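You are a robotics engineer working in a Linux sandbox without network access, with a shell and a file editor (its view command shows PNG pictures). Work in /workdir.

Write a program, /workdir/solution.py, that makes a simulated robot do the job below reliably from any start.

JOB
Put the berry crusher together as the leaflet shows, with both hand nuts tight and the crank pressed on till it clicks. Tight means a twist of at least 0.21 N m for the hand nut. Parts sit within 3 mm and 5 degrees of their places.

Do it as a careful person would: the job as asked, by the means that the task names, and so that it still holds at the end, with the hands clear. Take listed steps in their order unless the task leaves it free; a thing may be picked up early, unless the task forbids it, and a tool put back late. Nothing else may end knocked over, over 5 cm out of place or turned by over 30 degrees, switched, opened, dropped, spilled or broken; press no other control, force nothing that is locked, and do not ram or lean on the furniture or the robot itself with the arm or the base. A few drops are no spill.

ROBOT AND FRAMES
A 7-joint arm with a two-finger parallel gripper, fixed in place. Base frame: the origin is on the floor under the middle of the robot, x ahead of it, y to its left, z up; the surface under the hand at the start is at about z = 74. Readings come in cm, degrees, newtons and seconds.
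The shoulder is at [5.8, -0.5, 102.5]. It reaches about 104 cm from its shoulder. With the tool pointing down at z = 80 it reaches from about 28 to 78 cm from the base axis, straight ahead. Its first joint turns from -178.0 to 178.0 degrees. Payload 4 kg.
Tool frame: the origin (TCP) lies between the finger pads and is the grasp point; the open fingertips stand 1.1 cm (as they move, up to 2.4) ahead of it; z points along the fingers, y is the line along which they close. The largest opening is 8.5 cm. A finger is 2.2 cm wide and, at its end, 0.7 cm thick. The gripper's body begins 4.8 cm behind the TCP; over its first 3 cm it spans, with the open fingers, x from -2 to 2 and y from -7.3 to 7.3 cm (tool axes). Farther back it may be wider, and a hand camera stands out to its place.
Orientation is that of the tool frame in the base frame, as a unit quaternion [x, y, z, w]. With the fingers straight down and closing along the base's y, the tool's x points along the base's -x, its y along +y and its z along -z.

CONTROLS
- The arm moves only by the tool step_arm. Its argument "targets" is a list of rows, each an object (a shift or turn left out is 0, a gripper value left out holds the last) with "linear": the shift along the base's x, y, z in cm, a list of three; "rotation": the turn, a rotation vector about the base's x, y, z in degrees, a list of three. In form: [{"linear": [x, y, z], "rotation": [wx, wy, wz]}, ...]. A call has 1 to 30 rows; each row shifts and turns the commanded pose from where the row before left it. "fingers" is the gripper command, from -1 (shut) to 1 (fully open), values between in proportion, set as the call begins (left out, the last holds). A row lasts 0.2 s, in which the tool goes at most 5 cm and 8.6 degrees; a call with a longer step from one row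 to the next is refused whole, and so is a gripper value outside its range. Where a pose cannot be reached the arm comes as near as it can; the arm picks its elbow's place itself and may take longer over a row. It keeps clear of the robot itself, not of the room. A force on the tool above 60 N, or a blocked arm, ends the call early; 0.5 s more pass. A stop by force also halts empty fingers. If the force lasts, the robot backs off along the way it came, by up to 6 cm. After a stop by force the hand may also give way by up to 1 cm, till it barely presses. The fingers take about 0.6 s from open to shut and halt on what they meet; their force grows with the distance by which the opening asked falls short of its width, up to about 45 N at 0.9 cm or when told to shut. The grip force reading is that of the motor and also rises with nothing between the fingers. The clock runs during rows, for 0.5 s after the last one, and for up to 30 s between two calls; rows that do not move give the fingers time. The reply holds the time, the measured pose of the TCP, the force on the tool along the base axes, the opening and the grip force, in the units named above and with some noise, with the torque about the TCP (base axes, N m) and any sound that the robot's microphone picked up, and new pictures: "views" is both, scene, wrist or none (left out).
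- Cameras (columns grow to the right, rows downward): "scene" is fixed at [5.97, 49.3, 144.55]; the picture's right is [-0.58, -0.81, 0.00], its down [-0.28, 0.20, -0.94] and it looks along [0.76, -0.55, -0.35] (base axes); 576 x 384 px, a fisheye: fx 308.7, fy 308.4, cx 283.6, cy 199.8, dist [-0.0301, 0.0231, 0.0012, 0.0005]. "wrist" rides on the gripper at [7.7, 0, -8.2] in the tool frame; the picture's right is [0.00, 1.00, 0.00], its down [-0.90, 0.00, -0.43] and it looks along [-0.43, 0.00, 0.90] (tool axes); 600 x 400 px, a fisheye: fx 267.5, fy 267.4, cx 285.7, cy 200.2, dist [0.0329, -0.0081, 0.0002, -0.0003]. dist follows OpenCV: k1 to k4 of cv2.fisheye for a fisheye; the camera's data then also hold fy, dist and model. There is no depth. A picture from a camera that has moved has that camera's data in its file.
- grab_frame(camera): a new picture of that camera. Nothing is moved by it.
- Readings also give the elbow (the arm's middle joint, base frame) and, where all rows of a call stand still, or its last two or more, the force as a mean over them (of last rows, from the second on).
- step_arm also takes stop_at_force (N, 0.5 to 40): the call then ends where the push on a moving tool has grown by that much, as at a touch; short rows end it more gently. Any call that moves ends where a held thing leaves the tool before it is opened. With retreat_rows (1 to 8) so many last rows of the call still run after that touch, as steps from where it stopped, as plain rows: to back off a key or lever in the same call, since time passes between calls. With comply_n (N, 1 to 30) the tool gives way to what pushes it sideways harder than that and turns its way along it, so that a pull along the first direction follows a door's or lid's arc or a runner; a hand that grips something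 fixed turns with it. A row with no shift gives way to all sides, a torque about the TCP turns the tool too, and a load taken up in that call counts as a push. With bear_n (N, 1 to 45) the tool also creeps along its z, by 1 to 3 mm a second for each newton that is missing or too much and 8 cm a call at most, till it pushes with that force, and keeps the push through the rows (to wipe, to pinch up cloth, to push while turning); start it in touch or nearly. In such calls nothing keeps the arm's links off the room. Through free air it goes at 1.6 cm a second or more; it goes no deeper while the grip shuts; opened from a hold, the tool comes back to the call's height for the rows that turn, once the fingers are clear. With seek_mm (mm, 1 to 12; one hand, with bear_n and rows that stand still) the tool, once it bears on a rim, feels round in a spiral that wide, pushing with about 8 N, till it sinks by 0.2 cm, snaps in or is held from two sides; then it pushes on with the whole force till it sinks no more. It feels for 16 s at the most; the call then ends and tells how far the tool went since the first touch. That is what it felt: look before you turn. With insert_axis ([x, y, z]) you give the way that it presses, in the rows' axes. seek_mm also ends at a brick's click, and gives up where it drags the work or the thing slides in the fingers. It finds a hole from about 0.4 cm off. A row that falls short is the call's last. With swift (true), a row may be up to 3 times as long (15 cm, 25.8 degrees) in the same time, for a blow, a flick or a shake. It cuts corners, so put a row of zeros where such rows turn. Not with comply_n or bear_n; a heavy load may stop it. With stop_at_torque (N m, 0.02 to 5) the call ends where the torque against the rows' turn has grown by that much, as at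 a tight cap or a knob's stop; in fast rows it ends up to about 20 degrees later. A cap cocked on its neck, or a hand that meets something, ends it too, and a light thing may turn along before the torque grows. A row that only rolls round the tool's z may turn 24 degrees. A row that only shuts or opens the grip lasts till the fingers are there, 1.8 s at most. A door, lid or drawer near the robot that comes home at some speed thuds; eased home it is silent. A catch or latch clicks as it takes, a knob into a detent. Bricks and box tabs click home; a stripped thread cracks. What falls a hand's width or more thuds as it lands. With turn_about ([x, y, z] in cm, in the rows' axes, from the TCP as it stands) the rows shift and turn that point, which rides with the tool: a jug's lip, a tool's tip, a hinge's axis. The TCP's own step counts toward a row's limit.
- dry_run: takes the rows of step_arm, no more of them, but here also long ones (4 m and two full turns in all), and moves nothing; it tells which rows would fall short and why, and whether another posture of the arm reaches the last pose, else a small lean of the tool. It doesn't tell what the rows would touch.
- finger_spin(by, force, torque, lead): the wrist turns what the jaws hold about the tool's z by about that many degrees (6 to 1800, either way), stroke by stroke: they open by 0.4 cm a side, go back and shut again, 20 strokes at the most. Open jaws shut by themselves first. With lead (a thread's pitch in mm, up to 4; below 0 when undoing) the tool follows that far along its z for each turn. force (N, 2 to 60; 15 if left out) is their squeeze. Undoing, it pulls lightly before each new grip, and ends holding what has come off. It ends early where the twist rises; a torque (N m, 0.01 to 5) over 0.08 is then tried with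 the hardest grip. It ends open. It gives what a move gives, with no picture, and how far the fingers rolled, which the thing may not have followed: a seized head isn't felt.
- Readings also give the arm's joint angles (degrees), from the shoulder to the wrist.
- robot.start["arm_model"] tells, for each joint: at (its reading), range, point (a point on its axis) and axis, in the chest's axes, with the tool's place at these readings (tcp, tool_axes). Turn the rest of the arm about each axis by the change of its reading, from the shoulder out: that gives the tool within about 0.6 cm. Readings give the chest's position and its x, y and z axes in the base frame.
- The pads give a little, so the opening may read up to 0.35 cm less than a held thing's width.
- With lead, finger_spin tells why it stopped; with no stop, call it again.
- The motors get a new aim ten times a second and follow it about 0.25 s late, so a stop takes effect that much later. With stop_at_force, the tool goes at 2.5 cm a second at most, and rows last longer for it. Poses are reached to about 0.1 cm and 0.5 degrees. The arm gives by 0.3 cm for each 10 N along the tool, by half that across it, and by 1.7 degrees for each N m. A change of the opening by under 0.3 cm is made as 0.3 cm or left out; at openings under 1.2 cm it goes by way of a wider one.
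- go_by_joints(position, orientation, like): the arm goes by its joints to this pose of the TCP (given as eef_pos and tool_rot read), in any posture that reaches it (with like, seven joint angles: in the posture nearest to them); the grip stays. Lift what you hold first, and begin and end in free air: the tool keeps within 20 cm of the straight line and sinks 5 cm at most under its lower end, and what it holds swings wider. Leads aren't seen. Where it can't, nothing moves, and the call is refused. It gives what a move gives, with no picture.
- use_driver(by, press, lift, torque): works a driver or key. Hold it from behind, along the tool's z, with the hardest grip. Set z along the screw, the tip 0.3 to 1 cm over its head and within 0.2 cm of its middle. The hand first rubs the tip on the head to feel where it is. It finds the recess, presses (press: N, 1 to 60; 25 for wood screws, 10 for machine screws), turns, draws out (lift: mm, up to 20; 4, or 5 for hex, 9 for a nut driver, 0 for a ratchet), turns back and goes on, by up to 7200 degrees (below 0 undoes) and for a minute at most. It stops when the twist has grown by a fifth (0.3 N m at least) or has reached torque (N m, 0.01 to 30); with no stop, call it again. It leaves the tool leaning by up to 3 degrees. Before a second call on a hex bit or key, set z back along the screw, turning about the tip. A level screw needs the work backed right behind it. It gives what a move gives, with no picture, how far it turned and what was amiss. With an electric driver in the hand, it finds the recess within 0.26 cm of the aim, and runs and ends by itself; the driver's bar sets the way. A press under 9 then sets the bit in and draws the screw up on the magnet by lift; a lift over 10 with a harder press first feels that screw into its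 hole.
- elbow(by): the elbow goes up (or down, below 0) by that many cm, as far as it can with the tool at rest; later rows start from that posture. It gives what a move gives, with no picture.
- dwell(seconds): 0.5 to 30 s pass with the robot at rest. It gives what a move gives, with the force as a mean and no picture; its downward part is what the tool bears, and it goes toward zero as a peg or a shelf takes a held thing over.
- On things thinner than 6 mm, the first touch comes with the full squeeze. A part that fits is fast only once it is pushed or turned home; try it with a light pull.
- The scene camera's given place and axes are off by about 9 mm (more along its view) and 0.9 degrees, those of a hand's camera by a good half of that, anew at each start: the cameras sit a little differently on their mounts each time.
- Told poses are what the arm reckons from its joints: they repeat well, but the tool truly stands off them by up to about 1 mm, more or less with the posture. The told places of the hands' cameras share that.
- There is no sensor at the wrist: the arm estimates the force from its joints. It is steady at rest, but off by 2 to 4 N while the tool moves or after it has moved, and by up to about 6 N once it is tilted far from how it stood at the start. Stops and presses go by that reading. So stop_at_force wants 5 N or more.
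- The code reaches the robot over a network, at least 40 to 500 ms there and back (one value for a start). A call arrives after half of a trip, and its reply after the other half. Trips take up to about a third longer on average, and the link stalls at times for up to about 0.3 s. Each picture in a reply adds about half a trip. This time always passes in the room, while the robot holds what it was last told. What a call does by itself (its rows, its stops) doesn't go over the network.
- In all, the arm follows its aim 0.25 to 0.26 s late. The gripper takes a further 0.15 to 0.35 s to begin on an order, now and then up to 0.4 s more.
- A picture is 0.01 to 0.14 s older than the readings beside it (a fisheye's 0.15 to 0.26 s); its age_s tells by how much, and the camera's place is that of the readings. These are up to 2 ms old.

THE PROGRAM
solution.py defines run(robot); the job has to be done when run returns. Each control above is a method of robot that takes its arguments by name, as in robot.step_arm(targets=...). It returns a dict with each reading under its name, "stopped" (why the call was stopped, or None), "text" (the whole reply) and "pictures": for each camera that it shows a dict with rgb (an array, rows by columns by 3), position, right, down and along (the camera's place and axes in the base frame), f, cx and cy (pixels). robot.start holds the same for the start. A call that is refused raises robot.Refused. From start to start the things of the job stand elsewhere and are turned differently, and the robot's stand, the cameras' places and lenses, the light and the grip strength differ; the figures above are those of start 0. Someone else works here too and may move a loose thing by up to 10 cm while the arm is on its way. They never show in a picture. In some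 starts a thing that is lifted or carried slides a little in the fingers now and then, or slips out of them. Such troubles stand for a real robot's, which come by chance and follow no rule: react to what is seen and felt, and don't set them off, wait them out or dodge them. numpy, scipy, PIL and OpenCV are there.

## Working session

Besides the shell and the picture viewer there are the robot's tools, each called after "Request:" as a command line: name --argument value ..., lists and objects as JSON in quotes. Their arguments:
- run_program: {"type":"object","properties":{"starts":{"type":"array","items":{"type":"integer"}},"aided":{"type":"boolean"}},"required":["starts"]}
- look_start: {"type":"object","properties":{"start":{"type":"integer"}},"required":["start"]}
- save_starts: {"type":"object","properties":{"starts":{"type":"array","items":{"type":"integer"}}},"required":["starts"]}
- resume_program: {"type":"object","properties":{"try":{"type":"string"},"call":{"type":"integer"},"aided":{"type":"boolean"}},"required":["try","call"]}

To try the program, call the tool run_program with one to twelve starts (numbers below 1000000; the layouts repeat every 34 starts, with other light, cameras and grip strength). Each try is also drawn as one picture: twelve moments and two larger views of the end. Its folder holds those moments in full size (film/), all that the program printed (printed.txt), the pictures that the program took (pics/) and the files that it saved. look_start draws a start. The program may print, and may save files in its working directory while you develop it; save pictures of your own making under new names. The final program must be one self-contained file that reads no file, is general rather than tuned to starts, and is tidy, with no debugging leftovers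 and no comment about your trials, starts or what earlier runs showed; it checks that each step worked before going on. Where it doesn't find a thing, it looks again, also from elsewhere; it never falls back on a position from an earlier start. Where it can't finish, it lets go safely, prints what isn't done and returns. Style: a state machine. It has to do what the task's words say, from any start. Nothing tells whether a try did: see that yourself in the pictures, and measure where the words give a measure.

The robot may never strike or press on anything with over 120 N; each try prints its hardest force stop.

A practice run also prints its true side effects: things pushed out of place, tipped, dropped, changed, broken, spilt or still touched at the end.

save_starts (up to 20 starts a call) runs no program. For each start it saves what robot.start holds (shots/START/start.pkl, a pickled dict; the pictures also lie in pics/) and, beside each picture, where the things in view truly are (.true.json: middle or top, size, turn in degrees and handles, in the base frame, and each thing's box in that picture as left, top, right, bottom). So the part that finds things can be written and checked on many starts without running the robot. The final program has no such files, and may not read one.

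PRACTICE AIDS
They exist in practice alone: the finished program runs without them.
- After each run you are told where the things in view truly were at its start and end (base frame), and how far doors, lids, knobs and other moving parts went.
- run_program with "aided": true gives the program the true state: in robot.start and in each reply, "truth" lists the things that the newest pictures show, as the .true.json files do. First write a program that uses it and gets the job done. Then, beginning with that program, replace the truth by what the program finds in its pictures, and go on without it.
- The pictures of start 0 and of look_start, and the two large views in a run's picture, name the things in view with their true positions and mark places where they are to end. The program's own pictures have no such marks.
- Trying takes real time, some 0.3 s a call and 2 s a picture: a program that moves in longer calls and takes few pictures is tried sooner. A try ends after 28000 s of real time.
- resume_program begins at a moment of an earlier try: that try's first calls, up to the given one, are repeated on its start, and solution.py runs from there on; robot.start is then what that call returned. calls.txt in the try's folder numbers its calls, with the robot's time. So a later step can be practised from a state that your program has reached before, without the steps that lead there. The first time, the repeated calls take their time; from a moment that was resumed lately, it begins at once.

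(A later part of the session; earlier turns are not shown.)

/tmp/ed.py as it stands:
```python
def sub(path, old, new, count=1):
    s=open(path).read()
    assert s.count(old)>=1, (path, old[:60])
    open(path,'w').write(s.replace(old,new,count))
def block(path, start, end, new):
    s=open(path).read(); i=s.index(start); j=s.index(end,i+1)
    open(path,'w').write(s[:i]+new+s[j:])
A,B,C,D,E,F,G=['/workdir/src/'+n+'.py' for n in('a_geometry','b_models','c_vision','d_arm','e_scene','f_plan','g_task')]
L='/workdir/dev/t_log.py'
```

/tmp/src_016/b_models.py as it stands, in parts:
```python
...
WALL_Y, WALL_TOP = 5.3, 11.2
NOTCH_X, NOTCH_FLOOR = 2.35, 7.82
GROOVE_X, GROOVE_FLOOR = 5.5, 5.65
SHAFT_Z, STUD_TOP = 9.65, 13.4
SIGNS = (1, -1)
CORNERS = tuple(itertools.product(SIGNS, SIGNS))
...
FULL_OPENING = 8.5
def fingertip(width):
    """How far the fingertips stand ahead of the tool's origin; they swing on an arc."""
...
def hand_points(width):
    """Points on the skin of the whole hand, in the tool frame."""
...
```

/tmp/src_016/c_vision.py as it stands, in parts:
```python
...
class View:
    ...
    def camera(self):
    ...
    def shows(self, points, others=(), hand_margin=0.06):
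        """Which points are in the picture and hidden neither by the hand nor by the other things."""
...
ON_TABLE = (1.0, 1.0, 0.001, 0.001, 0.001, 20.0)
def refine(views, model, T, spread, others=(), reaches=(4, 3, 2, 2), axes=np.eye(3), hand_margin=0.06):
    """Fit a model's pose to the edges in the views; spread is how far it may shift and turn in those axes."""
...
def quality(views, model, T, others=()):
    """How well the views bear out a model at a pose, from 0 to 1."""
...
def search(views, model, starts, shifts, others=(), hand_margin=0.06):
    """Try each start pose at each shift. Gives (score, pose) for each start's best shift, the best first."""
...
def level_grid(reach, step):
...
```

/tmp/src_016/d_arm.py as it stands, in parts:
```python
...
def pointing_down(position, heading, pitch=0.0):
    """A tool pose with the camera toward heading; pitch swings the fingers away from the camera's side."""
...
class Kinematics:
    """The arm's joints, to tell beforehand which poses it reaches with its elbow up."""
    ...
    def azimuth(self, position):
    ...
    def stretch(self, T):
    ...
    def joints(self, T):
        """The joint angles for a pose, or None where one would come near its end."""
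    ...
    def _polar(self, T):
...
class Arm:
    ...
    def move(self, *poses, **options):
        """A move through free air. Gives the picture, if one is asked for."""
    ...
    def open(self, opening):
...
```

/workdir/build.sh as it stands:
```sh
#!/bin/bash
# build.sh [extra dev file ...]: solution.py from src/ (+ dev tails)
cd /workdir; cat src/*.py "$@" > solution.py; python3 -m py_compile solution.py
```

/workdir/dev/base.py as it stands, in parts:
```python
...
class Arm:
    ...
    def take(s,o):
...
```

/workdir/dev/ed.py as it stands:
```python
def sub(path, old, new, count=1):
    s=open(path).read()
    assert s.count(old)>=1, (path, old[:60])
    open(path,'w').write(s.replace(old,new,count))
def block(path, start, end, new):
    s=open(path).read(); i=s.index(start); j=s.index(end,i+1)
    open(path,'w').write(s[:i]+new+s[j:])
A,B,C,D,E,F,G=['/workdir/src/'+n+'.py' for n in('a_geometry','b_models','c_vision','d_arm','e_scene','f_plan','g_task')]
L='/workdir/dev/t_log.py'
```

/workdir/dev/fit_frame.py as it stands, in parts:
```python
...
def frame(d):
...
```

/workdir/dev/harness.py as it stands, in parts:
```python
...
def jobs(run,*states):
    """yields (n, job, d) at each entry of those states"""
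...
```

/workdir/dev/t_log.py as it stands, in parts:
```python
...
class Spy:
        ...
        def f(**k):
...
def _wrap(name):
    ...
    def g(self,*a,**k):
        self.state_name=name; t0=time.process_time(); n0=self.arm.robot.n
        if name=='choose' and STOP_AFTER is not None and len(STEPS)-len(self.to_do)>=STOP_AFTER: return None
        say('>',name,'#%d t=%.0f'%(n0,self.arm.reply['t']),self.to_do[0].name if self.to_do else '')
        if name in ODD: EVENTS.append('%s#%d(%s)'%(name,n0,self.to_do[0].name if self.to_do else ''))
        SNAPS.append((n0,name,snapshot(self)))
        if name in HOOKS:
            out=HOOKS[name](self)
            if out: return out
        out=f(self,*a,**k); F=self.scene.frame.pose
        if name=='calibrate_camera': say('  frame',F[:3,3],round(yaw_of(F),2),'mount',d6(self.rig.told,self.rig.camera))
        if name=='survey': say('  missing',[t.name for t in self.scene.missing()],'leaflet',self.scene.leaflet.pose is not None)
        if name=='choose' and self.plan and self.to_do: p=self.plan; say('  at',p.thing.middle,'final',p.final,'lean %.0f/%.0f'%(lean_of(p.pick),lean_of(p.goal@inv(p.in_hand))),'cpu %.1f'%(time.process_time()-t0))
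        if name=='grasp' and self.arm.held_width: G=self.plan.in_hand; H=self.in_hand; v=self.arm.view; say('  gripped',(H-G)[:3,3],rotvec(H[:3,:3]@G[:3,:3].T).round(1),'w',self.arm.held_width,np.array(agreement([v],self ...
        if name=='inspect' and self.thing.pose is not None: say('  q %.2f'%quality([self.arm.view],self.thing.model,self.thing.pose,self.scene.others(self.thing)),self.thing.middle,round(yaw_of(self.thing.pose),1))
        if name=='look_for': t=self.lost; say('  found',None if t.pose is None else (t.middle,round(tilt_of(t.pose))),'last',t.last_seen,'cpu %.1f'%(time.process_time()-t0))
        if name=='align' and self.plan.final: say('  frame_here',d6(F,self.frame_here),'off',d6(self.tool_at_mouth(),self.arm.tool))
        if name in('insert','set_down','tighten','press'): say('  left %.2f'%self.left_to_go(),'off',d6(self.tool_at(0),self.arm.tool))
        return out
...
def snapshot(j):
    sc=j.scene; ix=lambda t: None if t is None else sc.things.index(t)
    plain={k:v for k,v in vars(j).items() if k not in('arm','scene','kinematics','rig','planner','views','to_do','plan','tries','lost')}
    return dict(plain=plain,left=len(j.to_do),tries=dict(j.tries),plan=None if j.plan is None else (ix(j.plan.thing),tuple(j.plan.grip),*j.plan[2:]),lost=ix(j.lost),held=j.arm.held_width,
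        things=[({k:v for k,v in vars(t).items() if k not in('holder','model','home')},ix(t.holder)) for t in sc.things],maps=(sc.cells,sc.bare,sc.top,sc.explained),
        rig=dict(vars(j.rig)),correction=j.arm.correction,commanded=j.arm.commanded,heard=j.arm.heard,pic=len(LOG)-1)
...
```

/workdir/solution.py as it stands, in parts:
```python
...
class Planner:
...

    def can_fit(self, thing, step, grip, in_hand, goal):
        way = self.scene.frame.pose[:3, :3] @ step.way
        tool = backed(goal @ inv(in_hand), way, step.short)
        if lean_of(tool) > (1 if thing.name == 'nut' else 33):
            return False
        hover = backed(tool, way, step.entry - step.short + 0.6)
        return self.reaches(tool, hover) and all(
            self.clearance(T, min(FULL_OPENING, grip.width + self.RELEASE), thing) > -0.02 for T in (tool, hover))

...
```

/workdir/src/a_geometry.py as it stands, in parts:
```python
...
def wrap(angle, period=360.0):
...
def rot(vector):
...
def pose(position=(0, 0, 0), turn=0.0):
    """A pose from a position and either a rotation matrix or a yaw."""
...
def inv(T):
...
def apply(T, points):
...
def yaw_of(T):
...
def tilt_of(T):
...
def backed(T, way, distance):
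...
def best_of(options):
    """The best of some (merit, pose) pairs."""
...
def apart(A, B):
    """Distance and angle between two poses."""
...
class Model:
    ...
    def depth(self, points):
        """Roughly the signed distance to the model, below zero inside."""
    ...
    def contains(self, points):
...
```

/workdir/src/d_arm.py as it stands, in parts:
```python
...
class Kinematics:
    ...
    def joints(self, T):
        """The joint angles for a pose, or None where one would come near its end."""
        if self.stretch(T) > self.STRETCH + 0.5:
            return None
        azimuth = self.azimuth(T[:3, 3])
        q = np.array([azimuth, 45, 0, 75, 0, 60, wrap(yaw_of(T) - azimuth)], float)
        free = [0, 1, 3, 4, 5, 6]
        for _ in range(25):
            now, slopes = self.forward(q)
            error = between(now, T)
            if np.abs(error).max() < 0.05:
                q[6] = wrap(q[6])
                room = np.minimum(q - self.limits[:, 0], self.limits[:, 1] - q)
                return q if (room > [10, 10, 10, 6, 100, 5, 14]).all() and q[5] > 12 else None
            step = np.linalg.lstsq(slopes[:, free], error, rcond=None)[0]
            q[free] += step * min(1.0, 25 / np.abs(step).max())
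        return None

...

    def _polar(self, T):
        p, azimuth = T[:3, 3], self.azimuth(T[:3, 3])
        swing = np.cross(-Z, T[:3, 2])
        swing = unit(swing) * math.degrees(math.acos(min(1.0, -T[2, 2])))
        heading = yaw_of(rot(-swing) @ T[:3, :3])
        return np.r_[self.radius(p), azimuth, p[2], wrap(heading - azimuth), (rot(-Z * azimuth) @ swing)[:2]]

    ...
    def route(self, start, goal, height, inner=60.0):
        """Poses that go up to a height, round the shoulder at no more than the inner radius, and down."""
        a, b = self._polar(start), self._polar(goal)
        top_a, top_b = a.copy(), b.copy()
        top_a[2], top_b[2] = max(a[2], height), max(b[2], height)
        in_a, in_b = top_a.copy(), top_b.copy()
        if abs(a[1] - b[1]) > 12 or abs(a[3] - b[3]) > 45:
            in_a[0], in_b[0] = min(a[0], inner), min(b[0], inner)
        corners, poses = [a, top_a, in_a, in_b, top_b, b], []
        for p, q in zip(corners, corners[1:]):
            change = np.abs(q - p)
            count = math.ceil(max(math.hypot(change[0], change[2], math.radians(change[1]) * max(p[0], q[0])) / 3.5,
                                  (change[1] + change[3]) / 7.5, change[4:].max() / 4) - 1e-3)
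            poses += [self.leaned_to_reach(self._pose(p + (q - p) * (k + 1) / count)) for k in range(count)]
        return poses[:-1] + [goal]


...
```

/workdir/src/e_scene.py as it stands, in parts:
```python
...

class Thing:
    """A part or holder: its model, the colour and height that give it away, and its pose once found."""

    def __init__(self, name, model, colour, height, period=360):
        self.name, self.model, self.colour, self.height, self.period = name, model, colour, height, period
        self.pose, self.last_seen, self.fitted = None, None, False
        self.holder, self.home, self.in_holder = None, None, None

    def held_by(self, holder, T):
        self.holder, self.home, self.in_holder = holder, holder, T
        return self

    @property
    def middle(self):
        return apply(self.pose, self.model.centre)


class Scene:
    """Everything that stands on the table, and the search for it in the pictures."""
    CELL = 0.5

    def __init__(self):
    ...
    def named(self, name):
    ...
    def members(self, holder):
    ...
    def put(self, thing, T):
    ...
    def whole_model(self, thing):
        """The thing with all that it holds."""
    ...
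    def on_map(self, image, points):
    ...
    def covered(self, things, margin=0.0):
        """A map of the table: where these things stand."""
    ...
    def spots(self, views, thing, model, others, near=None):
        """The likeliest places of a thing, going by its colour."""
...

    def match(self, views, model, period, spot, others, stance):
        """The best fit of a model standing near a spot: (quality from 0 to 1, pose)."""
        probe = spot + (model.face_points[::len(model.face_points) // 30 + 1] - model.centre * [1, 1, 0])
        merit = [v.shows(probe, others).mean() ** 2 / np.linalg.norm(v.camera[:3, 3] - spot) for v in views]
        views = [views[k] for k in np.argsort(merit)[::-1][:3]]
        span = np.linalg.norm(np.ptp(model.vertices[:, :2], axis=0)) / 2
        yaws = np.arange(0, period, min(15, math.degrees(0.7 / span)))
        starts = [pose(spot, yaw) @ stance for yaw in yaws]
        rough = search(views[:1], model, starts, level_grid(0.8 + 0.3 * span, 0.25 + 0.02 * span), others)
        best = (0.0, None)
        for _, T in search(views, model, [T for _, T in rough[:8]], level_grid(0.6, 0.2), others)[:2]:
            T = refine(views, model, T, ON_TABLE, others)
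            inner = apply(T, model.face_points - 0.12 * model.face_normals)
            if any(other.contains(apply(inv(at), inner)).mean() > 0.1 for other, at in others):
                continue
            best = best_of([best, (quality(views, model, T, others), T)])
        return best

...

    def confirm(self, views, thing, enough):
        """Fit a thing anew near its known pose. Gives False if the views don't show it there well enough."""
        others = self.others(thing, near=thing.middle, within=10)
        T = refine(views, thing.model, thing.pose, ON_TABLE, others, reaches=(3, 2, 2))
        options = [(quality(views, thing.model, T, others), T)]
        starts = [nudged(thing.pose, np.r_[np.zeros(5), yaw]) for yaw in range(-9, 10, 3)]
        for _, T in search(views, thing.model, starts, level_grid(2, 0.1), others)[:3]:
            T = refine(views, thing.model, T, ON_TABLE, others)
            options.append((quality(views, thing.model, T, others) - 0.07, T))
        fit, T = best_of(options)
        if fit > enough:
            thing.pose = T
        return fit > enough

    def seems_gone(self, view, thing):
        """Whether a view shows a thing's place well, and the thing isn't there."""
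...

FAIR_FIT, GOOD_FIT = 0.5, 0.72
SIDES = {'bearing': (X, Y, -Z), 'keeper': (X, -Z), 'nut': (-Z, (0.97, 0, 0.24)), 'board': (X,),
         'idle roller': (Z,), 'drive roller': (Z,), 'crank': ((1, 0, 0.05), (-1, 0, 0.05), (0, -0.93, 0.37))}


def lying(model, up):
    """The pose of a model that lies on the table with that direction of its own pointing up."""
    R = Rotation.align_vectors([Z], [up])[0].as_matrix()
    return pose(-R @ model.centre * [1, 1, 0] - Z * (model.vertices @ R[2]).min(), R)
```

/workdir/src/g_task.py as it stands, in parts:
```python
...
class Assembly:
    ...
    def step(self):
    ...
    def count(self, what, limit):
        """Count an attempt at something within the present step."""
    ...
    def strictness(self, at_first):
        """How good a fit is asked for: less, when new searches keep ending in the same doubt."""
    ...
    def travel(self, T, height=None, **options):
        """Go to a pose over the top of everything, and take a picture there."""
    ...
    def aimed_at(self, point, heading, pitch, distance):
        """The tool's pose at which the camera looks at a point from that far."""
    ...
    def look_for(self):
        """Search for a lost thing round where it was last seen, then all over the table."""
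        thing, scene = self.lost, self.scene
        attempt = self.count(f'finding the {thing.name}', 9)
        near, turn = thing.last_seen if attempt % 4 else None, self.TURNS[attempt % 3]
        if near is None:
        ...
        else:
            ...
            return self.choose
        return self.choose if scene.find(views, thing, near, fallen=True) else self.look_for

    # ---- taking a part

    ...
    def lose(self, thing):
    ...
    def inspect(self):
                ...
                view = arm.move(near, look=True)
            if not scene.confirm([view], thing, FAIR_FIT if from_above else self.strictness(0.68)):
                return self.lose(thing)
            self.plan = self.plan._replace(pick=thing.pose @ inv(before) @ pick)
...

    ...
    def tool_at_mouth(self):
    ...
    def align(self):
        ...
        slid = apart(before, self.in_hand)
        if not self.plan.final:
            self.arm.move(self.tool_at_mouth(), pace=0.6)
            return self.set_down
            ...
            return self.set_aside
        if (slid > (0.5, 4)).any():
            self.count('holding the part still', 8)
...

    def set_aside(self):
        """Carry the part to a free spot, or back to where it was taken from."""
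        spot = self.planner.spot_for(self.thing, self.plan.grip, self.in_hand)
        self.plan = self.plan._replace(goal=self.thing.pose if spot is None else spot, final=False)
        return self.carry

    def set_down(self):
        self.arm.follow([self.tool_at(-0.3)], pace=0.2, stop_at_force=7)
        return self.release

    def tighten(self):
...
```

View /tmp/a.png

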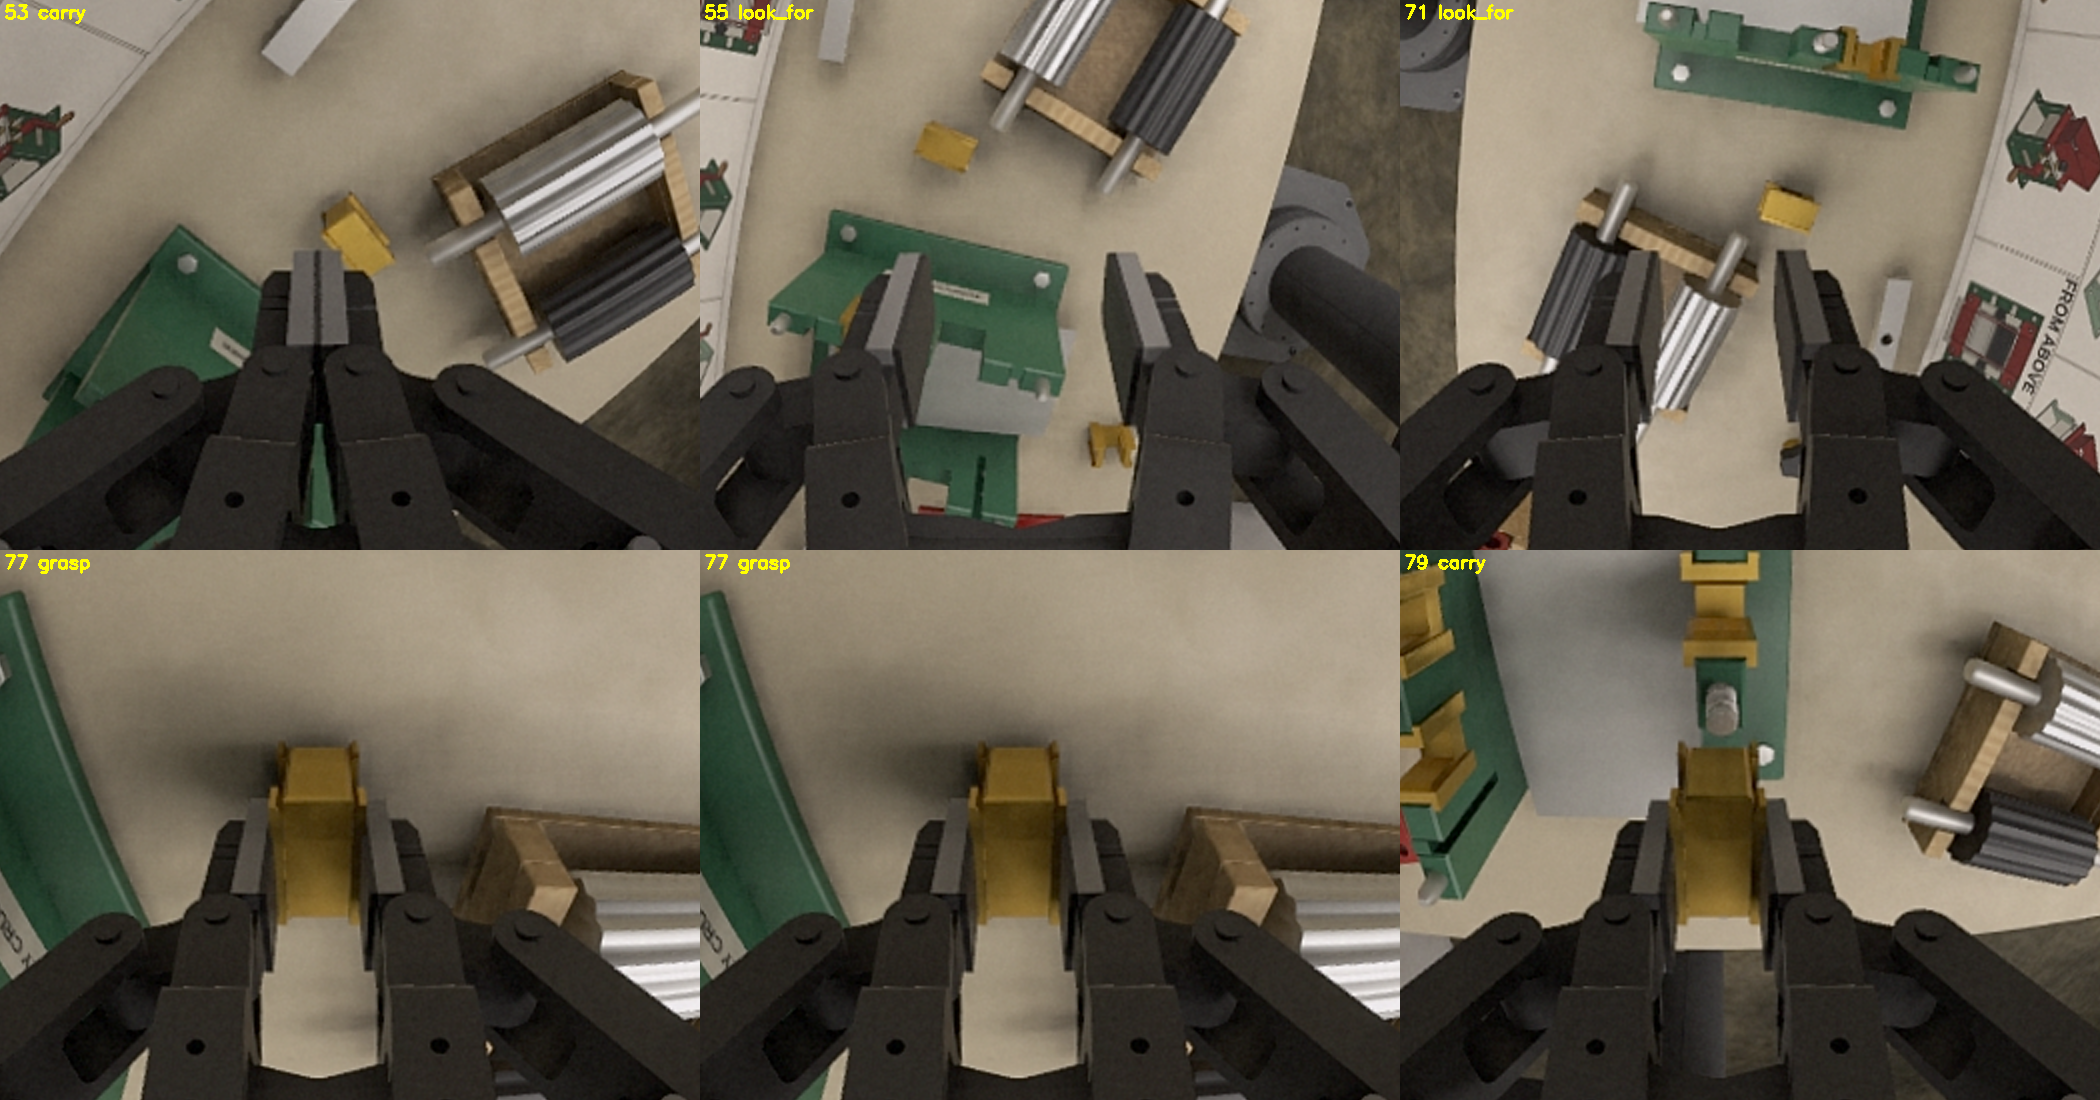

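```bash
cd /workdir && cp -r src /tmp/src_017 && cat > src/f_plan.py <<'P'


# ------------------------------------------------------------ grasp planning

# across: the part's axis along which the pads close; point: the middle of the pinch; depth: of the fingertips beyond
# it; final: the part can be fitted with this grip; round_: the pinch may be rolled about the part's own axis.
Grip = collections.namedtuple('Grip', 'across point depth width opening final round_', defaults=(False, False))

GRIPS = {
    'bearing': (Grip(X, (0, 0, 2.3), 1.1, 2.0, 3.8, True), Grip(Y, (0, 0, 2.0), 1.0, 3.1, 4.8)),
    'board': (Grip(X, (0, 0, 4.5), 1.0, 0.45, 2.2, True), Grip(Z, (0, 0, 2.775), 1.0, 5.55, 7.0)),
    'idle roller': (Grip(X, (0, 0, 0), 0.5, 4.38, 5.8, True, True),),
    'drive roller': (Grip(X, (0, 0, 0), 0.5, 4.38, 5.8, True, True),),
    'keeper': (Grip(X, (0, 0, 1.45), 0.42, 1.8, 3.4, True), Grip(Z, (0, 2.37, 0.95), 1.0, 1.9, 3.4)),
    'nut': (Grip(X, (0.09, 0, 2.0), 0.8, 2.57, 4.2, True), Grip(Y, (0.3, 0, 2.0), 0.8, 2.62, 4.2)),
    'hopper': (Grip(Y, (0, 0, 5.9), 1.2, 7.6, FULL_OPENING, True),),
    'crank': (Grip(X, (0, -0.1, 0), 0.42, 2.6, 4.2, True, True),)}

# place: the part's pose in the frame's axes; way: the direction in which it goes in;
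# entry: how far before its place it can first touch; short: how far before its place the fingers must let go.
Step = collections.namedtuple('Step', 'name place entry short way', defaults=(0.0, -Z))

STEPS = (
    *(Step('bearing', pose((sx * NOTCH_X, sy * WALL_Y, NOTCH_FLOOR), 90), 3.3) for sx, sy in CORNERS),
    *(Step('board', pose((sx * GROOVE_X, 0, GROOVE_FLOOR)), 5.55) for sx in SIGNS),
    Step('idle roller', pose((NOTCH_X, 0, SHAFT_Z)), 3.8, 2.1),
    Step('drive roller', pose((-NOTCH_X, 0, SHAFT_Z)), 3.8, 2.1),
    *(Step('keeper', pose((0, sy * WALL_Y, 10.3), 90), 2.2) for sy in SIGNS),
    *(Step('nut', pose((0, sy * WALL_Y, 12.2)), 1.2) for sy in SIGNS),
    Step('hopper', pose((0, 0, WALL_TOP)), 3.1),
    Step('crank', pose((-NOTCH_X, -9.75, SHAFT_Z)), 1.8, way=Y))

# tool: its pose in the part's axes; aligned: that pose once the pads have squared the part up.
Pinch = collections.namedtuple('Pinch', 'grip tool aligned cost final')

# pick: the tool's pose on the table; in_hand: the part's pose in the tool frame; goal: where the part is to go.
Plan = collections.namedtuple('Plan', 'thing grip pick in_hand goal final')


def lean_of(tool):
    return 180 - tilt_of(tool)


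@functools.lru_cache(maxsize=None)
def pinches(name):
    """All ways to pinch a part."""
    found, spins = [], range(0, 360, 72 if name == 'nut' else 360)
    for grip in GRIPS[name]:
        ahead = -X if grip.across[2] else -Z
        rolls = (0, 10, -10, 20, -20, 30, -30) if grip.round_ else (0, 7, -7, 14, -14)
        for side, pitch, roll in itertools.product(SIGNS, range(-180, 180, 6), rolls):
            square = np.array([np.cross(side * grip.across, ahead), side * grip.across, ahead]).T
            tool, aligned = (backed(pose(grip.point, R), R[:, 2], fingertip(grip.width) - grip.depth) for R in (
                square @ rot(X * r) @ rot(-Y * pitch) for r in (roll, roll * (name == 'crank'))))
            askew = 0 if grip.round_ else abs(roll)
            final = grip.final and (grip.round_ or name == 'board' or (not askew and -27 < pitch < 15))
            found += [Pinch(grip, pose(turn=spin) @ tool, pose(turn=spin) @ aligned, 3 * askew + 0.5 * max(0, pitch) * final,
                            final) for spin in spins]
    return found


def table_gap(tool, width):
    """The height of the hand's lowest point, for a pose given over the table's top."""
    return (hand_points(round(width, 1)) @ tool[2, :3]).min() + tool[2, 3]


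class Planner:
    """Chooses grasps that the arm reaches and that keep the hand clear of everything else."""
    RELEASE, TABLE_GAP, MOST_LEAN = 0.8, 0.12, 56

    def __init__(self, kinematics, scene):
        self.kinematics, self.scene = kinematics, scene

    @property
    def table(self):
        return pose(self.scene.frame.pose[2, 3] * Z)

    def clearance(self, tool, width, *but):
        """The gap between the hand and the nearest thing."""
        points, gap = apply(tool, hand_points(round(width, 1))), np.inf
        for model, T in self.scene.others(*but):
            local = apply(inv(T), points)
            local = local[np.linalg.norm(local - model.centre, axis=1) < model.radius + 2.5]
            if len(local):
                gap = min(gap, model.depth(local).min())
        return gap

    def reaches(self, *poses):
        return all(self.kinematics.stretch(T) <= Kinematics.STRETCH for T in poses) \
            and self.kinematics.joints(poses[0]) is not None

    def can_pick(self, thing, grip, tool):
        """Gives the gap that is left round the hand, below zero where it can't be done."""
        near = backed(tool, tool[:3, 2], 6)
        if not self.reaches(tool, backed(tool, -Z, 4), near):
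            return -1.0
        way_in = (tool, backed(tool, tool[:3, 2], 2.5), near, backed(near, -Z, 3.5), backed(near, -Z, 7))
        return min(self.clearance(T, grip.opening, thing) for T in way_in)

    def can_fit(self, thing, step, grip, in_hand, goal):
        way = self.scene.frame.pose[:3, :3] @ step.way
        tool = backed(goal @ inv(in_hand), way, step.short)
        if lean_of(tool) > (1 if thing.name == 'nut' else 33):
            return False
        hover = backed(tool, way, step.entry - step.short + 0.6)
        return self.reaches(tool, hover) and all(
            self.clearance(T, min(FULL_OPENING, grip.width + self.RELEASE), thing) > -0.02 for T in (tool, hover))

    def goals(self, thing, step):
        """The part's place, in each of the ways round that fit."""
        turns = range(0, 360, 18) if thing.name == 'nut' else range(0, 360, thing.period)
        return [self.scene.frame.pose @ step.place @ pose(turn=turn) for turn in turns]

    def twist(self, tool):
        """How far the last joint stands from its middle."""
        return abs(self.kinematics.polar(tool)[3])

    def awkwardness(self, step, tool):
        if step.name == 'crank':
            wanted = self.scene.frame.pose @ pointing_down((0, 0, 0), -90, 12)
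            return 1.5 * apart(wanted, pose(turn=tool[:3, :3]))[1]
        return lean_of(tool) + 0.1 * self.twist(tool)

    def off_table(self, pinch, *rests):
        """The pinch, shifted to keep the hand off the table with the part at rest in these poses; or None."""
        for rest, at_pick in zip(rests, (True, False)):
            tool = rest @ (pinch.tool if at_pick else pinch.aligned)
            if lean_of(tool) > self.MOST_LEAN:
                return None
            lift = max(0.0, self.TABLE_GAP - min(table_gap(tool, w) for w in (pinch.grip.width, pinch.grip.opening)))
            if lift > (1.2 if not pinch.final or lean_of(tool) > 33 else 0.2):
                return None
            shift = pose(lift * rest[2, :3])
            pinch = pinch._replace(tool=shift @ pinch.tool, aligned=shift @ pinch.aligned, cost=pinch.cost + 10 * lift)
        return pinch

    def turning_pinches(self, thing, rest, most_turns):
        """Pinches that take a part from its pose of rest to a stance: (cost, pinch, stance), the best first."""
        found = []
        for pinch in pinches(thing.name):
            if rest[2, :3] @ pinch.tool[:3, 2] > -0.5:
                continue
            for stance in thing.stances:
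                level = abs(stance.pose[2, :3] @ pinch.aligned[:3, 1]) < 0.1
                both = level and stance.turns <= most_turns and self.off_table(pinch, rest, stance.pose)
                if both:
                    leans = lean_of(rest @ both.tool), lean_of(stance.pose @ both.aligned)
                    found.append((60 + 150 * stance.turns + both.cost + max(leans), both, stance))
        return sorted(found, key=lambda f: f[0])

    def plan(self, thing, step):
        """The best grasp with which the part can be fitted, or else set down where it is better to take."""
        rest, goals = inv(self.table) @ thing.pose, self.goals(thing, step)
        options = self.turning_pinches(thing, rest, thing.turns)
        for pinch in pinches(thing.name):
            pinch = pinch.final and rest[2, :3] @ pinch.tool[:3, 2] < -0.5 and self.off_table(pinch, rest)
            for goal in goals if pinch and goals[0][2, :3] @ pinch.aligned[:3, 2] < -0.83 else ():
                cost = pinch.cost + lean_of(rest @ pinch.tool) + self.awkwardness(step, goal @ pinch.aligned)
                options.append((cost, pinch, goal))
        gaps, best, room = {}, (np.inf, None), self.scene.room(thing)
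        for cost, pinch, goal in sorted(options, key=lambda o: o[0]):
            if cost >= best[0]:
                break
            tool, in_hand, final = thing.pose @ pinch.tool, inv(pinch.aligned), not isinstance(goal, Stance)
            if id(pinch) not in gaps:
                gaps[id(pinch)] = self.can_pick(thing, pinch.grip, tool)
            cost += 40 * max(0.0, 0.7 - gaps[id(pinch)]) + 0.03 * self.twist(tool)
            if gaps[id(pinch)] < 0.1 or cost >= best[0]:
                continue
            if not final:
                goal = self.spot_for(thing, pinch.grip, in_hand, goal, room)
            if goal is not None and (not final or self.can_fit(thing, step, pinch.grip, in_hand, goal)):
                best = (cost, Plan(thing, pinch.grip, tool, in_hand, goal, final))
        return best

    def spot_for(self, thing, grip, in_hand, stance, room):
        """A pose on bare table, in easy reach, at which a part can be set down in this stance and taken anew."""
        scene = self.scene
        onward = [(p.grip, p.tool) for _, p, _ in self.turning_pinches(thing, stance.pose, stance.turns - 1)[:4]]
        half = np.ptp(apply(stance.pose, thing.model.vertices)[:, :2], axis=0) / 2
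        radius = np.linalg.norm((scene.cells - self.kinematics.shoulder)[..., :2], axis=2)
        cost = np.linalg.norm(scene.cells - thing.middle, axis=2) - 6 * np.minimum(room, half.max() + 4)
        cost[(room < half.min() + 1.5) | (radius < 36) | (radius > 68)] = np.inf
        for _ in range(25):
            spot = scene.cells[np.unravel_index(cost.argmin(), cost.shape)]
            if not np.isfinite(cost.min()):
                break
            goals = [pose(spot, self.kinematics.azimuth(spot) + yaw) @ stance.pose for yaw in range(0, 360, 20)]
            for goal in sorted(goals, key=lambda g: self.strain(g @ inv(in_hand))):
                if scene.on_map(room, apply(goal, thing.model.vertices)).min() >= 1.5 \
                        and self.can_pick(thing, grip, goal @ inv(in_hand)) > 0.5 \
                        and (not onward or any(self.can_pick(thing, g, goal @ T) > 0.7 for g, T in onward)):
                    return goal
            cost[np.linalg.norm(scene.cells - spot, axis=2) < 3] = np.inf
        return None

    def strain(self, tool):
        """How far a pose is from the easy ones, with the fingers down or outward and the wrist untwisted."""
        outward = rot(Z * self.kinematics.azimuth(tool[:3, 3])) @ X
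        return self.twist(tool) - 300 * (tool[:3, 2] @ outward)

    def resting_place(self, thing, grip, in_hand):
        """Where a part can be set down as it lies in the hand, upright if that can be; or None."""
        room = self.scene.room(thing)
        for stance in thing.stances:
            tool = stance.pose @ inv(in_hand)
            if lean_of(tool) < self.MOST_LEAN and table_gap(tool, grip.width) > -0.1:
                goal = self.spot_for(thing, grip, in_hand, stance, room)
                if goal is not None:
                    return goal
        return None
P
python3 - <<'P'
exec(open('/workdir/dev/ed.py').read())
s=open(E).read(); i=s.index('\n\nFAIR_FIT, GOOD_FIT'); s=s[:i]
s=s.replace('''class Thing:''','''FAIR_FIT, GOOD_FIT = 0.5, 0.72

# The directions of a part that can point up when it rests on the table, each with the number of regrasps
# that it takes to get it upright from there.
SIDES = {'bearing': ((Z, 0), (X, 1), (Y, 1), (-Z, 2)), 'keeper': ((Z, 0), (Y, 1), (X, 2), (-Z, 2)),
         'nut': ((Z, 0), ((0.97, 0, 0.24), 1), (-Z, 2)), 'board': ((Z, 0), (Y, 1), (X, 2)), 'crank': ()}

Stance = collections.namedtuple('Stance', 'pose turns')


def lying(model, up):
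    """The pose of a model that lies on the table with that direction of its own pointing up."""
    R = Rotation.align_vectors([Z], [up])[0].as_matrix()
    return pose(-R @ model.centre * [1, 1, 0] - Z * (model.vertices @ R[2]).min(), R)


class Thing:''')
open(E,'w').write(s)
sub(E,'''        self.holder, self.home, self.in_holder = None, None, None
''','''        self.holder, self.home, self.in_holder = None, None, None
        self.sides = [Stance(lying(model, up), turns) for up, turns in SIDES.get(name, [(Z, 0)])]
        self.stances = [Stance(side.pose @ pose(turn=spin), side.turns) for side in self.sides
                        for spin in range(0, 360, period if abs(side.pose[2, 2]) < 0.9 else 360)]
''')
sub(E,'''        return apply(self.pose, self.model.centre)
''','''        return apply(self.pose, self.model.centre)

    @property
    def turns(self):
        """How many regrasps it takes to get it upright."""
        return max(self.stances, key=lambda s: s.pose[2, :3] @ self.pose[2, :3]).turns if self.stances else 0
''')
block(E,"    def match(self","    def confirm",'''    def match(self, views, thing, model, side, spot):
        """The best fit of a thing's model that rests on one of its sides near a spot: (quality from 0 to 1, pose)."""
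        others = self.others(thing, *self.members(thing), near=spot, within=15)
        probe = spot + apply(side.pose, model.face_points[::len(model.face_points) // 30 + 1])
        merit = [v.shows(probe, others).mean() ** 2 / np.linalg.norm(v.camera[:3, 3] - spot) for v in views]
        views = [views[k] for k in np.argsort(merit)[::-1][:3]]
        fine = min(1.0, np.linalg.norm(views[0].camera[:3, 3] - spot) / 30)
        span = np.linalg.norm(np.ptp(apply(side.pose, model.vertices)[:, :2], axis=0)) / 2
        yaws = np.arange(0, thing.period if abs(side.pose[2, 2]) > 0.9 else 360, fine * min(15, math.degrees(0.7 / span)))
        starts = [pose(spot, yaw) @ side.pose for yaw in yaws]
        rough = search(views[:1], model, starts, level_grid(0.8 + 0.3 * span, fine * (0.25 + 0.02 * span)), others)
        best = (0.0, None)
        for _, T in search(views, model, [T for _, T in rough[:8]], level_grid(0.6, fine * 0.2), others)[:3]:
            T = refine(views, model, T, ON_TABLE, others)
            inner = apply(T, model.face_points - 0.12 * model.face_normals)
            if not any(other.contains(apply(inv(at), inner)).mean() > 0.1 for other, at in others):
                best = best_of([best, (quality(views, model, T, others) - 0.02 * side.turns, T)])
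        return best

    def find(self, views, thing, near=None, fallen=False):
        """Search the views for one thing; a part that has fallen may lie on any side."""
        model, best = self.whole_model(thing), (FAIR_FIT, None)
        for spot in self.spots(views, thing, model, self.others(thing, *self.members(thing)), near):
            sides = thing.sides if fallen else thing.sides[:1]
            best = best_of([best, *(self.match(views, thing, model, side, spot) for side in sides)])
            if best[0] > GOOD_FIT:
                break
        self.put(thing, best[1])
        return best[1] is not None

    def settle(self, views, part):
        """Tell from close views which side a part rests on. Gives False if none fits."""
        spot = np.r_[part.middle[:2], self.frame.pose[2, 3]]
        fit, T = best_of(self.match(views, part, part.model, side, spot) for side in part.sides)
        part.pose = T if fit > FAIR_FIT else None
        return part.pose is not None

''')
# arm
sub(D,"def _polar(self, T):","def polar(self, T):\n        \"\"\"A pose as radius, azimuth, height, roll against the outward direction, and swing from straight down.\"\"\"")
sub(D,"self._polar(start), self._polar(goal)","self.polar(start), self.polar(goal)")
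sub(D,"q = np.array([azimuth, 45, 0, 75, 0, 60, wrap(yaw_of(T) - azimuth)], float)","q = np.array([azimuth, 45, 0, 75, 0, 60, self.polar(T)[3]], float)")
sub(D,"                q[6] = wrap(q[6])\n","")
# task
block(G,"        return self.choose if scene.find(views, thing, near, fallen=True) else self.look_for","    # ---- taking",'''        if not scene.find(views, thing, near, fallen=True):
            return self.look_for
        return self.examine if len(thing.sides) > 1 else self.choose

    def examine(self):
        """Look at a found part from near and from several sides, to tell which way up it lies."""
        thing, views = self.lost, []
        for turn in (-100, 0, 100):
            poses = (self.aimed_at(thing.middle, self.kinematics.azimuth(thing.middle) + turn, 8, distance)
                     for distance in (17, 19, 22, 26, 30))
            T = next((T for T in poses if self.planner.can_visit(T, self.arm.width)), None)
            if T is not None:
                views.append(self.travel(T))
        return self.choose if not views or self.scene.settle(views, thing) else self.look_for

''')
sub(F,"    def can_fit(self",'''    def can_visit(self, tool, width):
        return self.reaches(tool) and all(self.clearance(backed(tool, -Z, up), width) > 2 for up in (0, 3, 6, 9))

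    def can_fit(self''')
sub(G,'''            if not scene.confirm([view], thing, FAIR_FIT if from_above else self.strictness(0.68)):
                return self.lose(thing)''','''            if not scene.confirm([view], thing, self.strictness(0.68)) \\
                    and (not from_above or scene.seems_gone(view, thing)):
                return self.lose(thing)''')
block(G,"        if not self.plan.final:\n            self.arm.move(self.tool_at_mouth()","        if (slid > (0.5, 4)).any():",'''        if slid[1] > 4 and not self.plan.final:
            return self.set_aside
        if not self.plan.final:
            self.arm.move(self.tool_at_mouth(), pace=0.6)
            return self.set_down
        if (slid > (0.2, 2)).any() \\
                and not self.planner.can_fit(self.thing, self.step, self.plan.grip, self.in_hand, self.plan.goal):
            return self.set_aside
''')
block(G,"    def set_aside(self):","    def set_down",'''    def set_aside(self):
        """Carry the part to a free spot; one from a holder goes back there if it still lies well in the hand."""
        thing, plan = self.thing, self.plan
        self.count(f'setting the {thing.name} down', 8)
        back = thing.home and plan.final and apart(plan.in_hand, self.in_hand)[1] < 10
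        spot = None if back else self.planner.resting_place(thing, plan.grip, self.in_hand)
        self.plan = plan._replace(goal=thing.pose if spot is None else spot, final=False)
        return self.carry

''')
sub(L,"(ix(j.plan.thing),tuple(j.plan.grip),*j.plan[2:])","(ix(j.plan.thing),tuple(j.plan.grip),*j.plan[2:])")
sub(L,"if k not in('holder','model','home')","if k not in('holder','model','home','sides','stances')")
sub(L,"        if name=='look_for':","        if name in('look_for','examine'):")
sub(L,"(t.middle,round(tilt_of(t.pose)))","(t.middle,t.pose[2,:3],round(yaw_of(t.pose)))")
sub(L,"'final',p.final,","'final',p.final,'' if p.final else 'up %s -> %s at %s'%(p.thing.pose[2,:3],p.goal[2,:3],p.goal[:3,3]),")
P
./build.sh dev/t_log.py; cat > /tmp/t7.py <<'P'
exec(open('/workdir/dev/harness.py').read())
for run in ('017_start47','016_start1','017_start35'):
    ex=None
    for n,job,d in jobs(run,'choose'):
        sc=job.scene
        if ex is None: ex=sc.top&((sc.bare>0.4)|sc.covered(sc.things,4))
        sc.explained=ex
        if not job.to_do or n>(70 if '35' in run else 999): continue
        t0=time.time(); loose=[t for t in sc.named(job.step.name) if not t.fitted and t.pose is not None]
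        plans=[job.planner.plan(t,job.step) for t in loose]; c,p=min(plans,key=lambda p:p[0],default=(0,None))
        old=job.snap_after['plan']
        print(run,n,job.step.name,None if p is None else ('%.0f'%c,p.final,round(lean_of(p.pick)),round(lean_of(p.goal@inv(p.in_hand))),'old',None if old is None else apart(old[2],p.pick).round(1)),'%.1fs'%(time.time()-t0))
P
python3 /tmp/t7.py
```

```text
017_start47 14 bearing ('3', True, 0, 0, 'old', array([0., 0.])) 0.7s
017_start47 26 bearing ('2', True, 0, 0, 'old', array([0., 0.])) 0.2s
017_start47 37 bearing ('14', True, 6, 6, 'old', array([0., 0.])) 0.1s
017_start47 48 bearing ('85', False, 24, 24, 'old', array([0., 0.])) 0.1s
017_start47 59 bearing ('3', True, 0, 0, 'old', array([0., 0.])) 0.1s
017_start47 71 board ('34', True, 12, 12, 'old', array([0., 0.])) 0.3s
017_start47 83 board ('57', True, 14, 12, 'old', array([0., 0.])) 0.1s
017_start47 97 idle roller ('11', True, 0, 0, 'old', array([0., 0.])) 0.2s
017_start47 111 drive roller ('11', True, 0, 0, 'old', array([0., 0.])) 0.2s
017_start47 123 keeper ('3', True, 0, 0, 'old', array([0., 0.])) 0.3s
017_start47 134 keeper ('11', True, 0, 0, 'old', array([0., 0.])) 0.0s
017_start47 145 nut ('1', True, 0, 0, 'old', array([0., 0.])) 1.3s
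017_start47 154 nut ('66', False, 6, 6, 'old', array([ 0.3, 18. ])) 1.2s
017_start47 165 nut ('1', True, 0, 0, 'old', array([0., 0.])) 1.0s
017_start47 183 nut ('72', False, 12, 12, 'old', array([0., 0.])) 0.8s
017_start47 194 nut ('0', True, 0, 0, 'old', array([0., 0.])) 0.4s
017_start47 212 hopper ('2', True, 0, 0, 'old', array([0., 0.])) 0.2s
017_start47 223 crank ('37', True, 0, 0, 'old', array([0., 0.])) 0.2s
016_start1 14 bearing ('1', True, 0, 0, 'old', array([0., 0.])) 0.3s
016_start1 45 bearing ('2', True, 0, 0, 'old', array([0., 0.])) 0.3s
016_start1 56 bearing ('3', True, 0, 0, 'old', array([0., 0.])) 0.2s
016_start1 67 bearing ('5', True, 0, 0, 'old', array([0., 0.])) 0.1s
016_start1 98 bearing ('4', True, 0, 0, 'old', array([0., 0.])) 0.1s
016_start1 109 bearing ('14', True, 6, 6, 'old', array([0., 0.])) 0.0s
016_start1 120 board ('9', True, 0, 0, 'old', array([0., 0.])) 0.1s
016_start1 131 board ('9', True, 0, 0, 'old', array([0., 0.])) 0.1s
016_start1 142 idle roller ('11', True, 0, 0, 'old', array([0., 0.])) 0.1s
016_start1 153 drive roller ('11', True, 0, 0, 'old', array([0., 0.])) 0.1s
016_start1 164 keeper ('38', True, 18, 18, 'old', array([0., 0.])) 0.3s
016_start1 175 keeper ('102', False, 19, 18, 'old', None) 0.2s
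016_start1 177 keeper ('414', False, 25, 24, 'old', None) 12.4s
016_start1 179 keeper ('293', False, 37, 54, 'old', None) 0.9s
016_start1 183 keeper ('102', False, 19, 18, 'old', None) 0.3s
017_start35 14 bearing ('1', True, 0, 0, 'old', array([0., 0.])) 0.3s
017_start35 23 bearing ('2', True, 0, 0, 'old', array([0., 0.])) 0.5s
017_start35 35 bearing ('3', True, 0, 0, 'old', array([0., 0.])) 0.2s
017_start35 46 bearing ('13', True, 6, 6, 'old', array([0., 0.])) 0.1s
017_start35 56 bearing ('28', True, 12, 12, 'old', array([0., 0.])) 3.0s
017_start35 67 bearing ('230', False, 6, 6, 'old', None) 3.0s
017_start35 69 bearing ('229', False, 6, 6, 'old', None) 3.3s
```

```bash
cd /workdir && cat > dev/chain.py <<'P'
exec(open('/workdir/dev/harness.py').read())
rng=np.random.default_rng(int(sys.argv[2]) if len(sys.argv)>2 else 0)
names=sys.argv[1].split(',')
for run in ('017_start47','017_start35','016_start5','016_start23'):
    ex=None; done=set()
    for n,job,d in jobs(run,'choose'):
        sc=job.scene
        if ex is None: ex=sc.top&((sc.bare>0.4)|sc.covered(sc.things,4))
        sc.explained=ex
        if not job.to_do or job.step.name not in names or len(job.to_do) in done or job.snap_after['plan'] is None: continue
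        done.add(len(job.to_do))
        th=sc.things[job.snap_after['plan'][0]]; P0=th.pose; out=[]
        if P0 is None: continue
        room=sc.room(th); th.holder=None; m0=th.middle
        for side in th.sides[1 if not th.home or th.name=='board' else 0:]:
            for _ in range(200):
                T=pose([*(m0[:2]+rng.normal(0,5+_*0.05,2)),sc.frame.pose[2,3]],rng.uniform(0,360))@side.pose
                if sc.on_map(room,apply(T,th.model.vertices)).min()>0.4: break
            th.pose=T; s='%s r%.0f:'%(side.pose[2,:3].round().astype(int),job.kinematics.radius(th.middle)); t0=time.time()
            for k in range(6):
                c,p=job.planner.plan(th,job.step)
                if p is None: s+=' FAIL'; break
                s+=' %.0f/%.0f'%(lean_of(p.pick),lean_of(p.goal@inv(p.in_hand)))
                if p.final: break
                th.pose=p.goal
            else: s+=' LOOP'
            out.append(s+' (%.0fs)'%(time.time()-t0))
        print(run[4:],th.name,' | '.join(out),flush=True)
P
(python3 dev/chain.py bearing > /tmp/c1.txt 2>&1 &  python3 dev/chain.py board,keeper,nut,"idle roller","drive roller" > /tmp/c2.txt 2>&1; wait); cat /tmp/c1.txt /tmp/c2.txt
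```

```text
Still running in the background as job /tmp/bash_jobs.1000/403aec69711b (pid 4044).
```

```bash
cat /tmp/c1.txt /tmp/c2.txt; kill -- -$(cat /tmp/bash_jobs.1000/403aec69711b/pid)
```

```text
start47 bearing [1 0 0] r70: 36/54 0/0 (3s) | [0 1 0] r71: 36/54 0/0 (0s) | [ 0  0 -1] r74: 12/12 0/0 0/0 0/0 0/0 0/0 LOOP (470s)
start47 bearing [1 0 0] r67: 36/54 0/0 (1s) | [0 1 0] r62: 0/0 48/42 0/0 (3s) | [ 0  0 -1] r69: 6/6 42/48 42/48 0/0 (7s)
start47 bearing [1 0 0] r68: 42/48 0/0 (0s) | [0 1 0] r78: 36/54 0/0 (0s) | [ 0  0 -1] r73: 6/6 42/48 42/48 0/0 (40s)
start47 board [0 1 0] r80: 54/36 0/0 (1s) | [1 0 0] r68: FAIL (0s)
start47 board [0 1 0] r66: 0/0 48/42 0/0 (1s) | [1 0 0] r82: FAIL (0s)
start47 idle roller [0 0 1] r62: 0/0 (0s)
start47 drive roller [0 0 1] r64: 0/0 (0s)
start47 keeper [0 1 0] r61: 0/0 42/48 0/0 (5s) | [1 0 0] r70: 6/6 0/0 0/0 0/0 0/0 0/0 LOOP (239s) | [ 0  0 -1] r65: 0/0 48/42 42/48 0/0 (26s)
start47 keeper [0 1 0] r38: 42/48 0/0 (1s) | [1 0 0] r40: 42/48 42/48 0/0 (7s) | [ 0  0 -1] r46: 37/54 48/42 0/0 (3s)
start47 nut [1 0 0] r74: 37/42 0/0 (1s) | [ 0  0 -1] r65: 48/56 40/36 0/0 (2s)
start47 nut [1 0 0] r80: 32/32 40/36 0/0 (2s) | [ 0  0 -1] r70: 0/0 0/0 0/0 0/0 0/0 0/0 LOOP (182s)
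start5 board [0 1 0] r54: 48/42 0/0 (0s) | [1 0 0] r54: 42/48 48/42 0/0 (3s)
start5 board [0 1 0] r46: 42/48 0/0 (0s) | [1 0 0] r64: FAIL (0s)
start5 idle roller [0 0 1] r56: 0/0 (0s)
start5 drive roller [0 0 1] r83: 32/12 (0s)
start5 keeper [0 1 0] r50: 0/0 42/48 0/0 (1s) | [1 0 0] r50: 42/48 42/48 0/0 (2s) | [ 0  0 -1] r52: 42/48 48/42 0/0 (0s)
start5 keeper [0 1 0] r53: 42/48 0/0 (0s) | [1 0 0] r46: 42/48 42/48 0/0 (6s) | [ 0  0 -1] r45: 42/48 48/42 0/0 (8s)
start5 nut [1 0 0] r72: 40/36 0/0 (1s) | [ 0  0 -1] r73: 54/50 40/36 0/0 (3s)
start5 nut [1 0 0] r75: 37/42 0/0 (1s) | [ 0  0 -1] r72: 54/50 40/36 0/0 (2s)
start23 board [0 1 0] r56: 0/0 48/42 6/6 (1s) | [1 0 0] r78: FAIL (0s)
```

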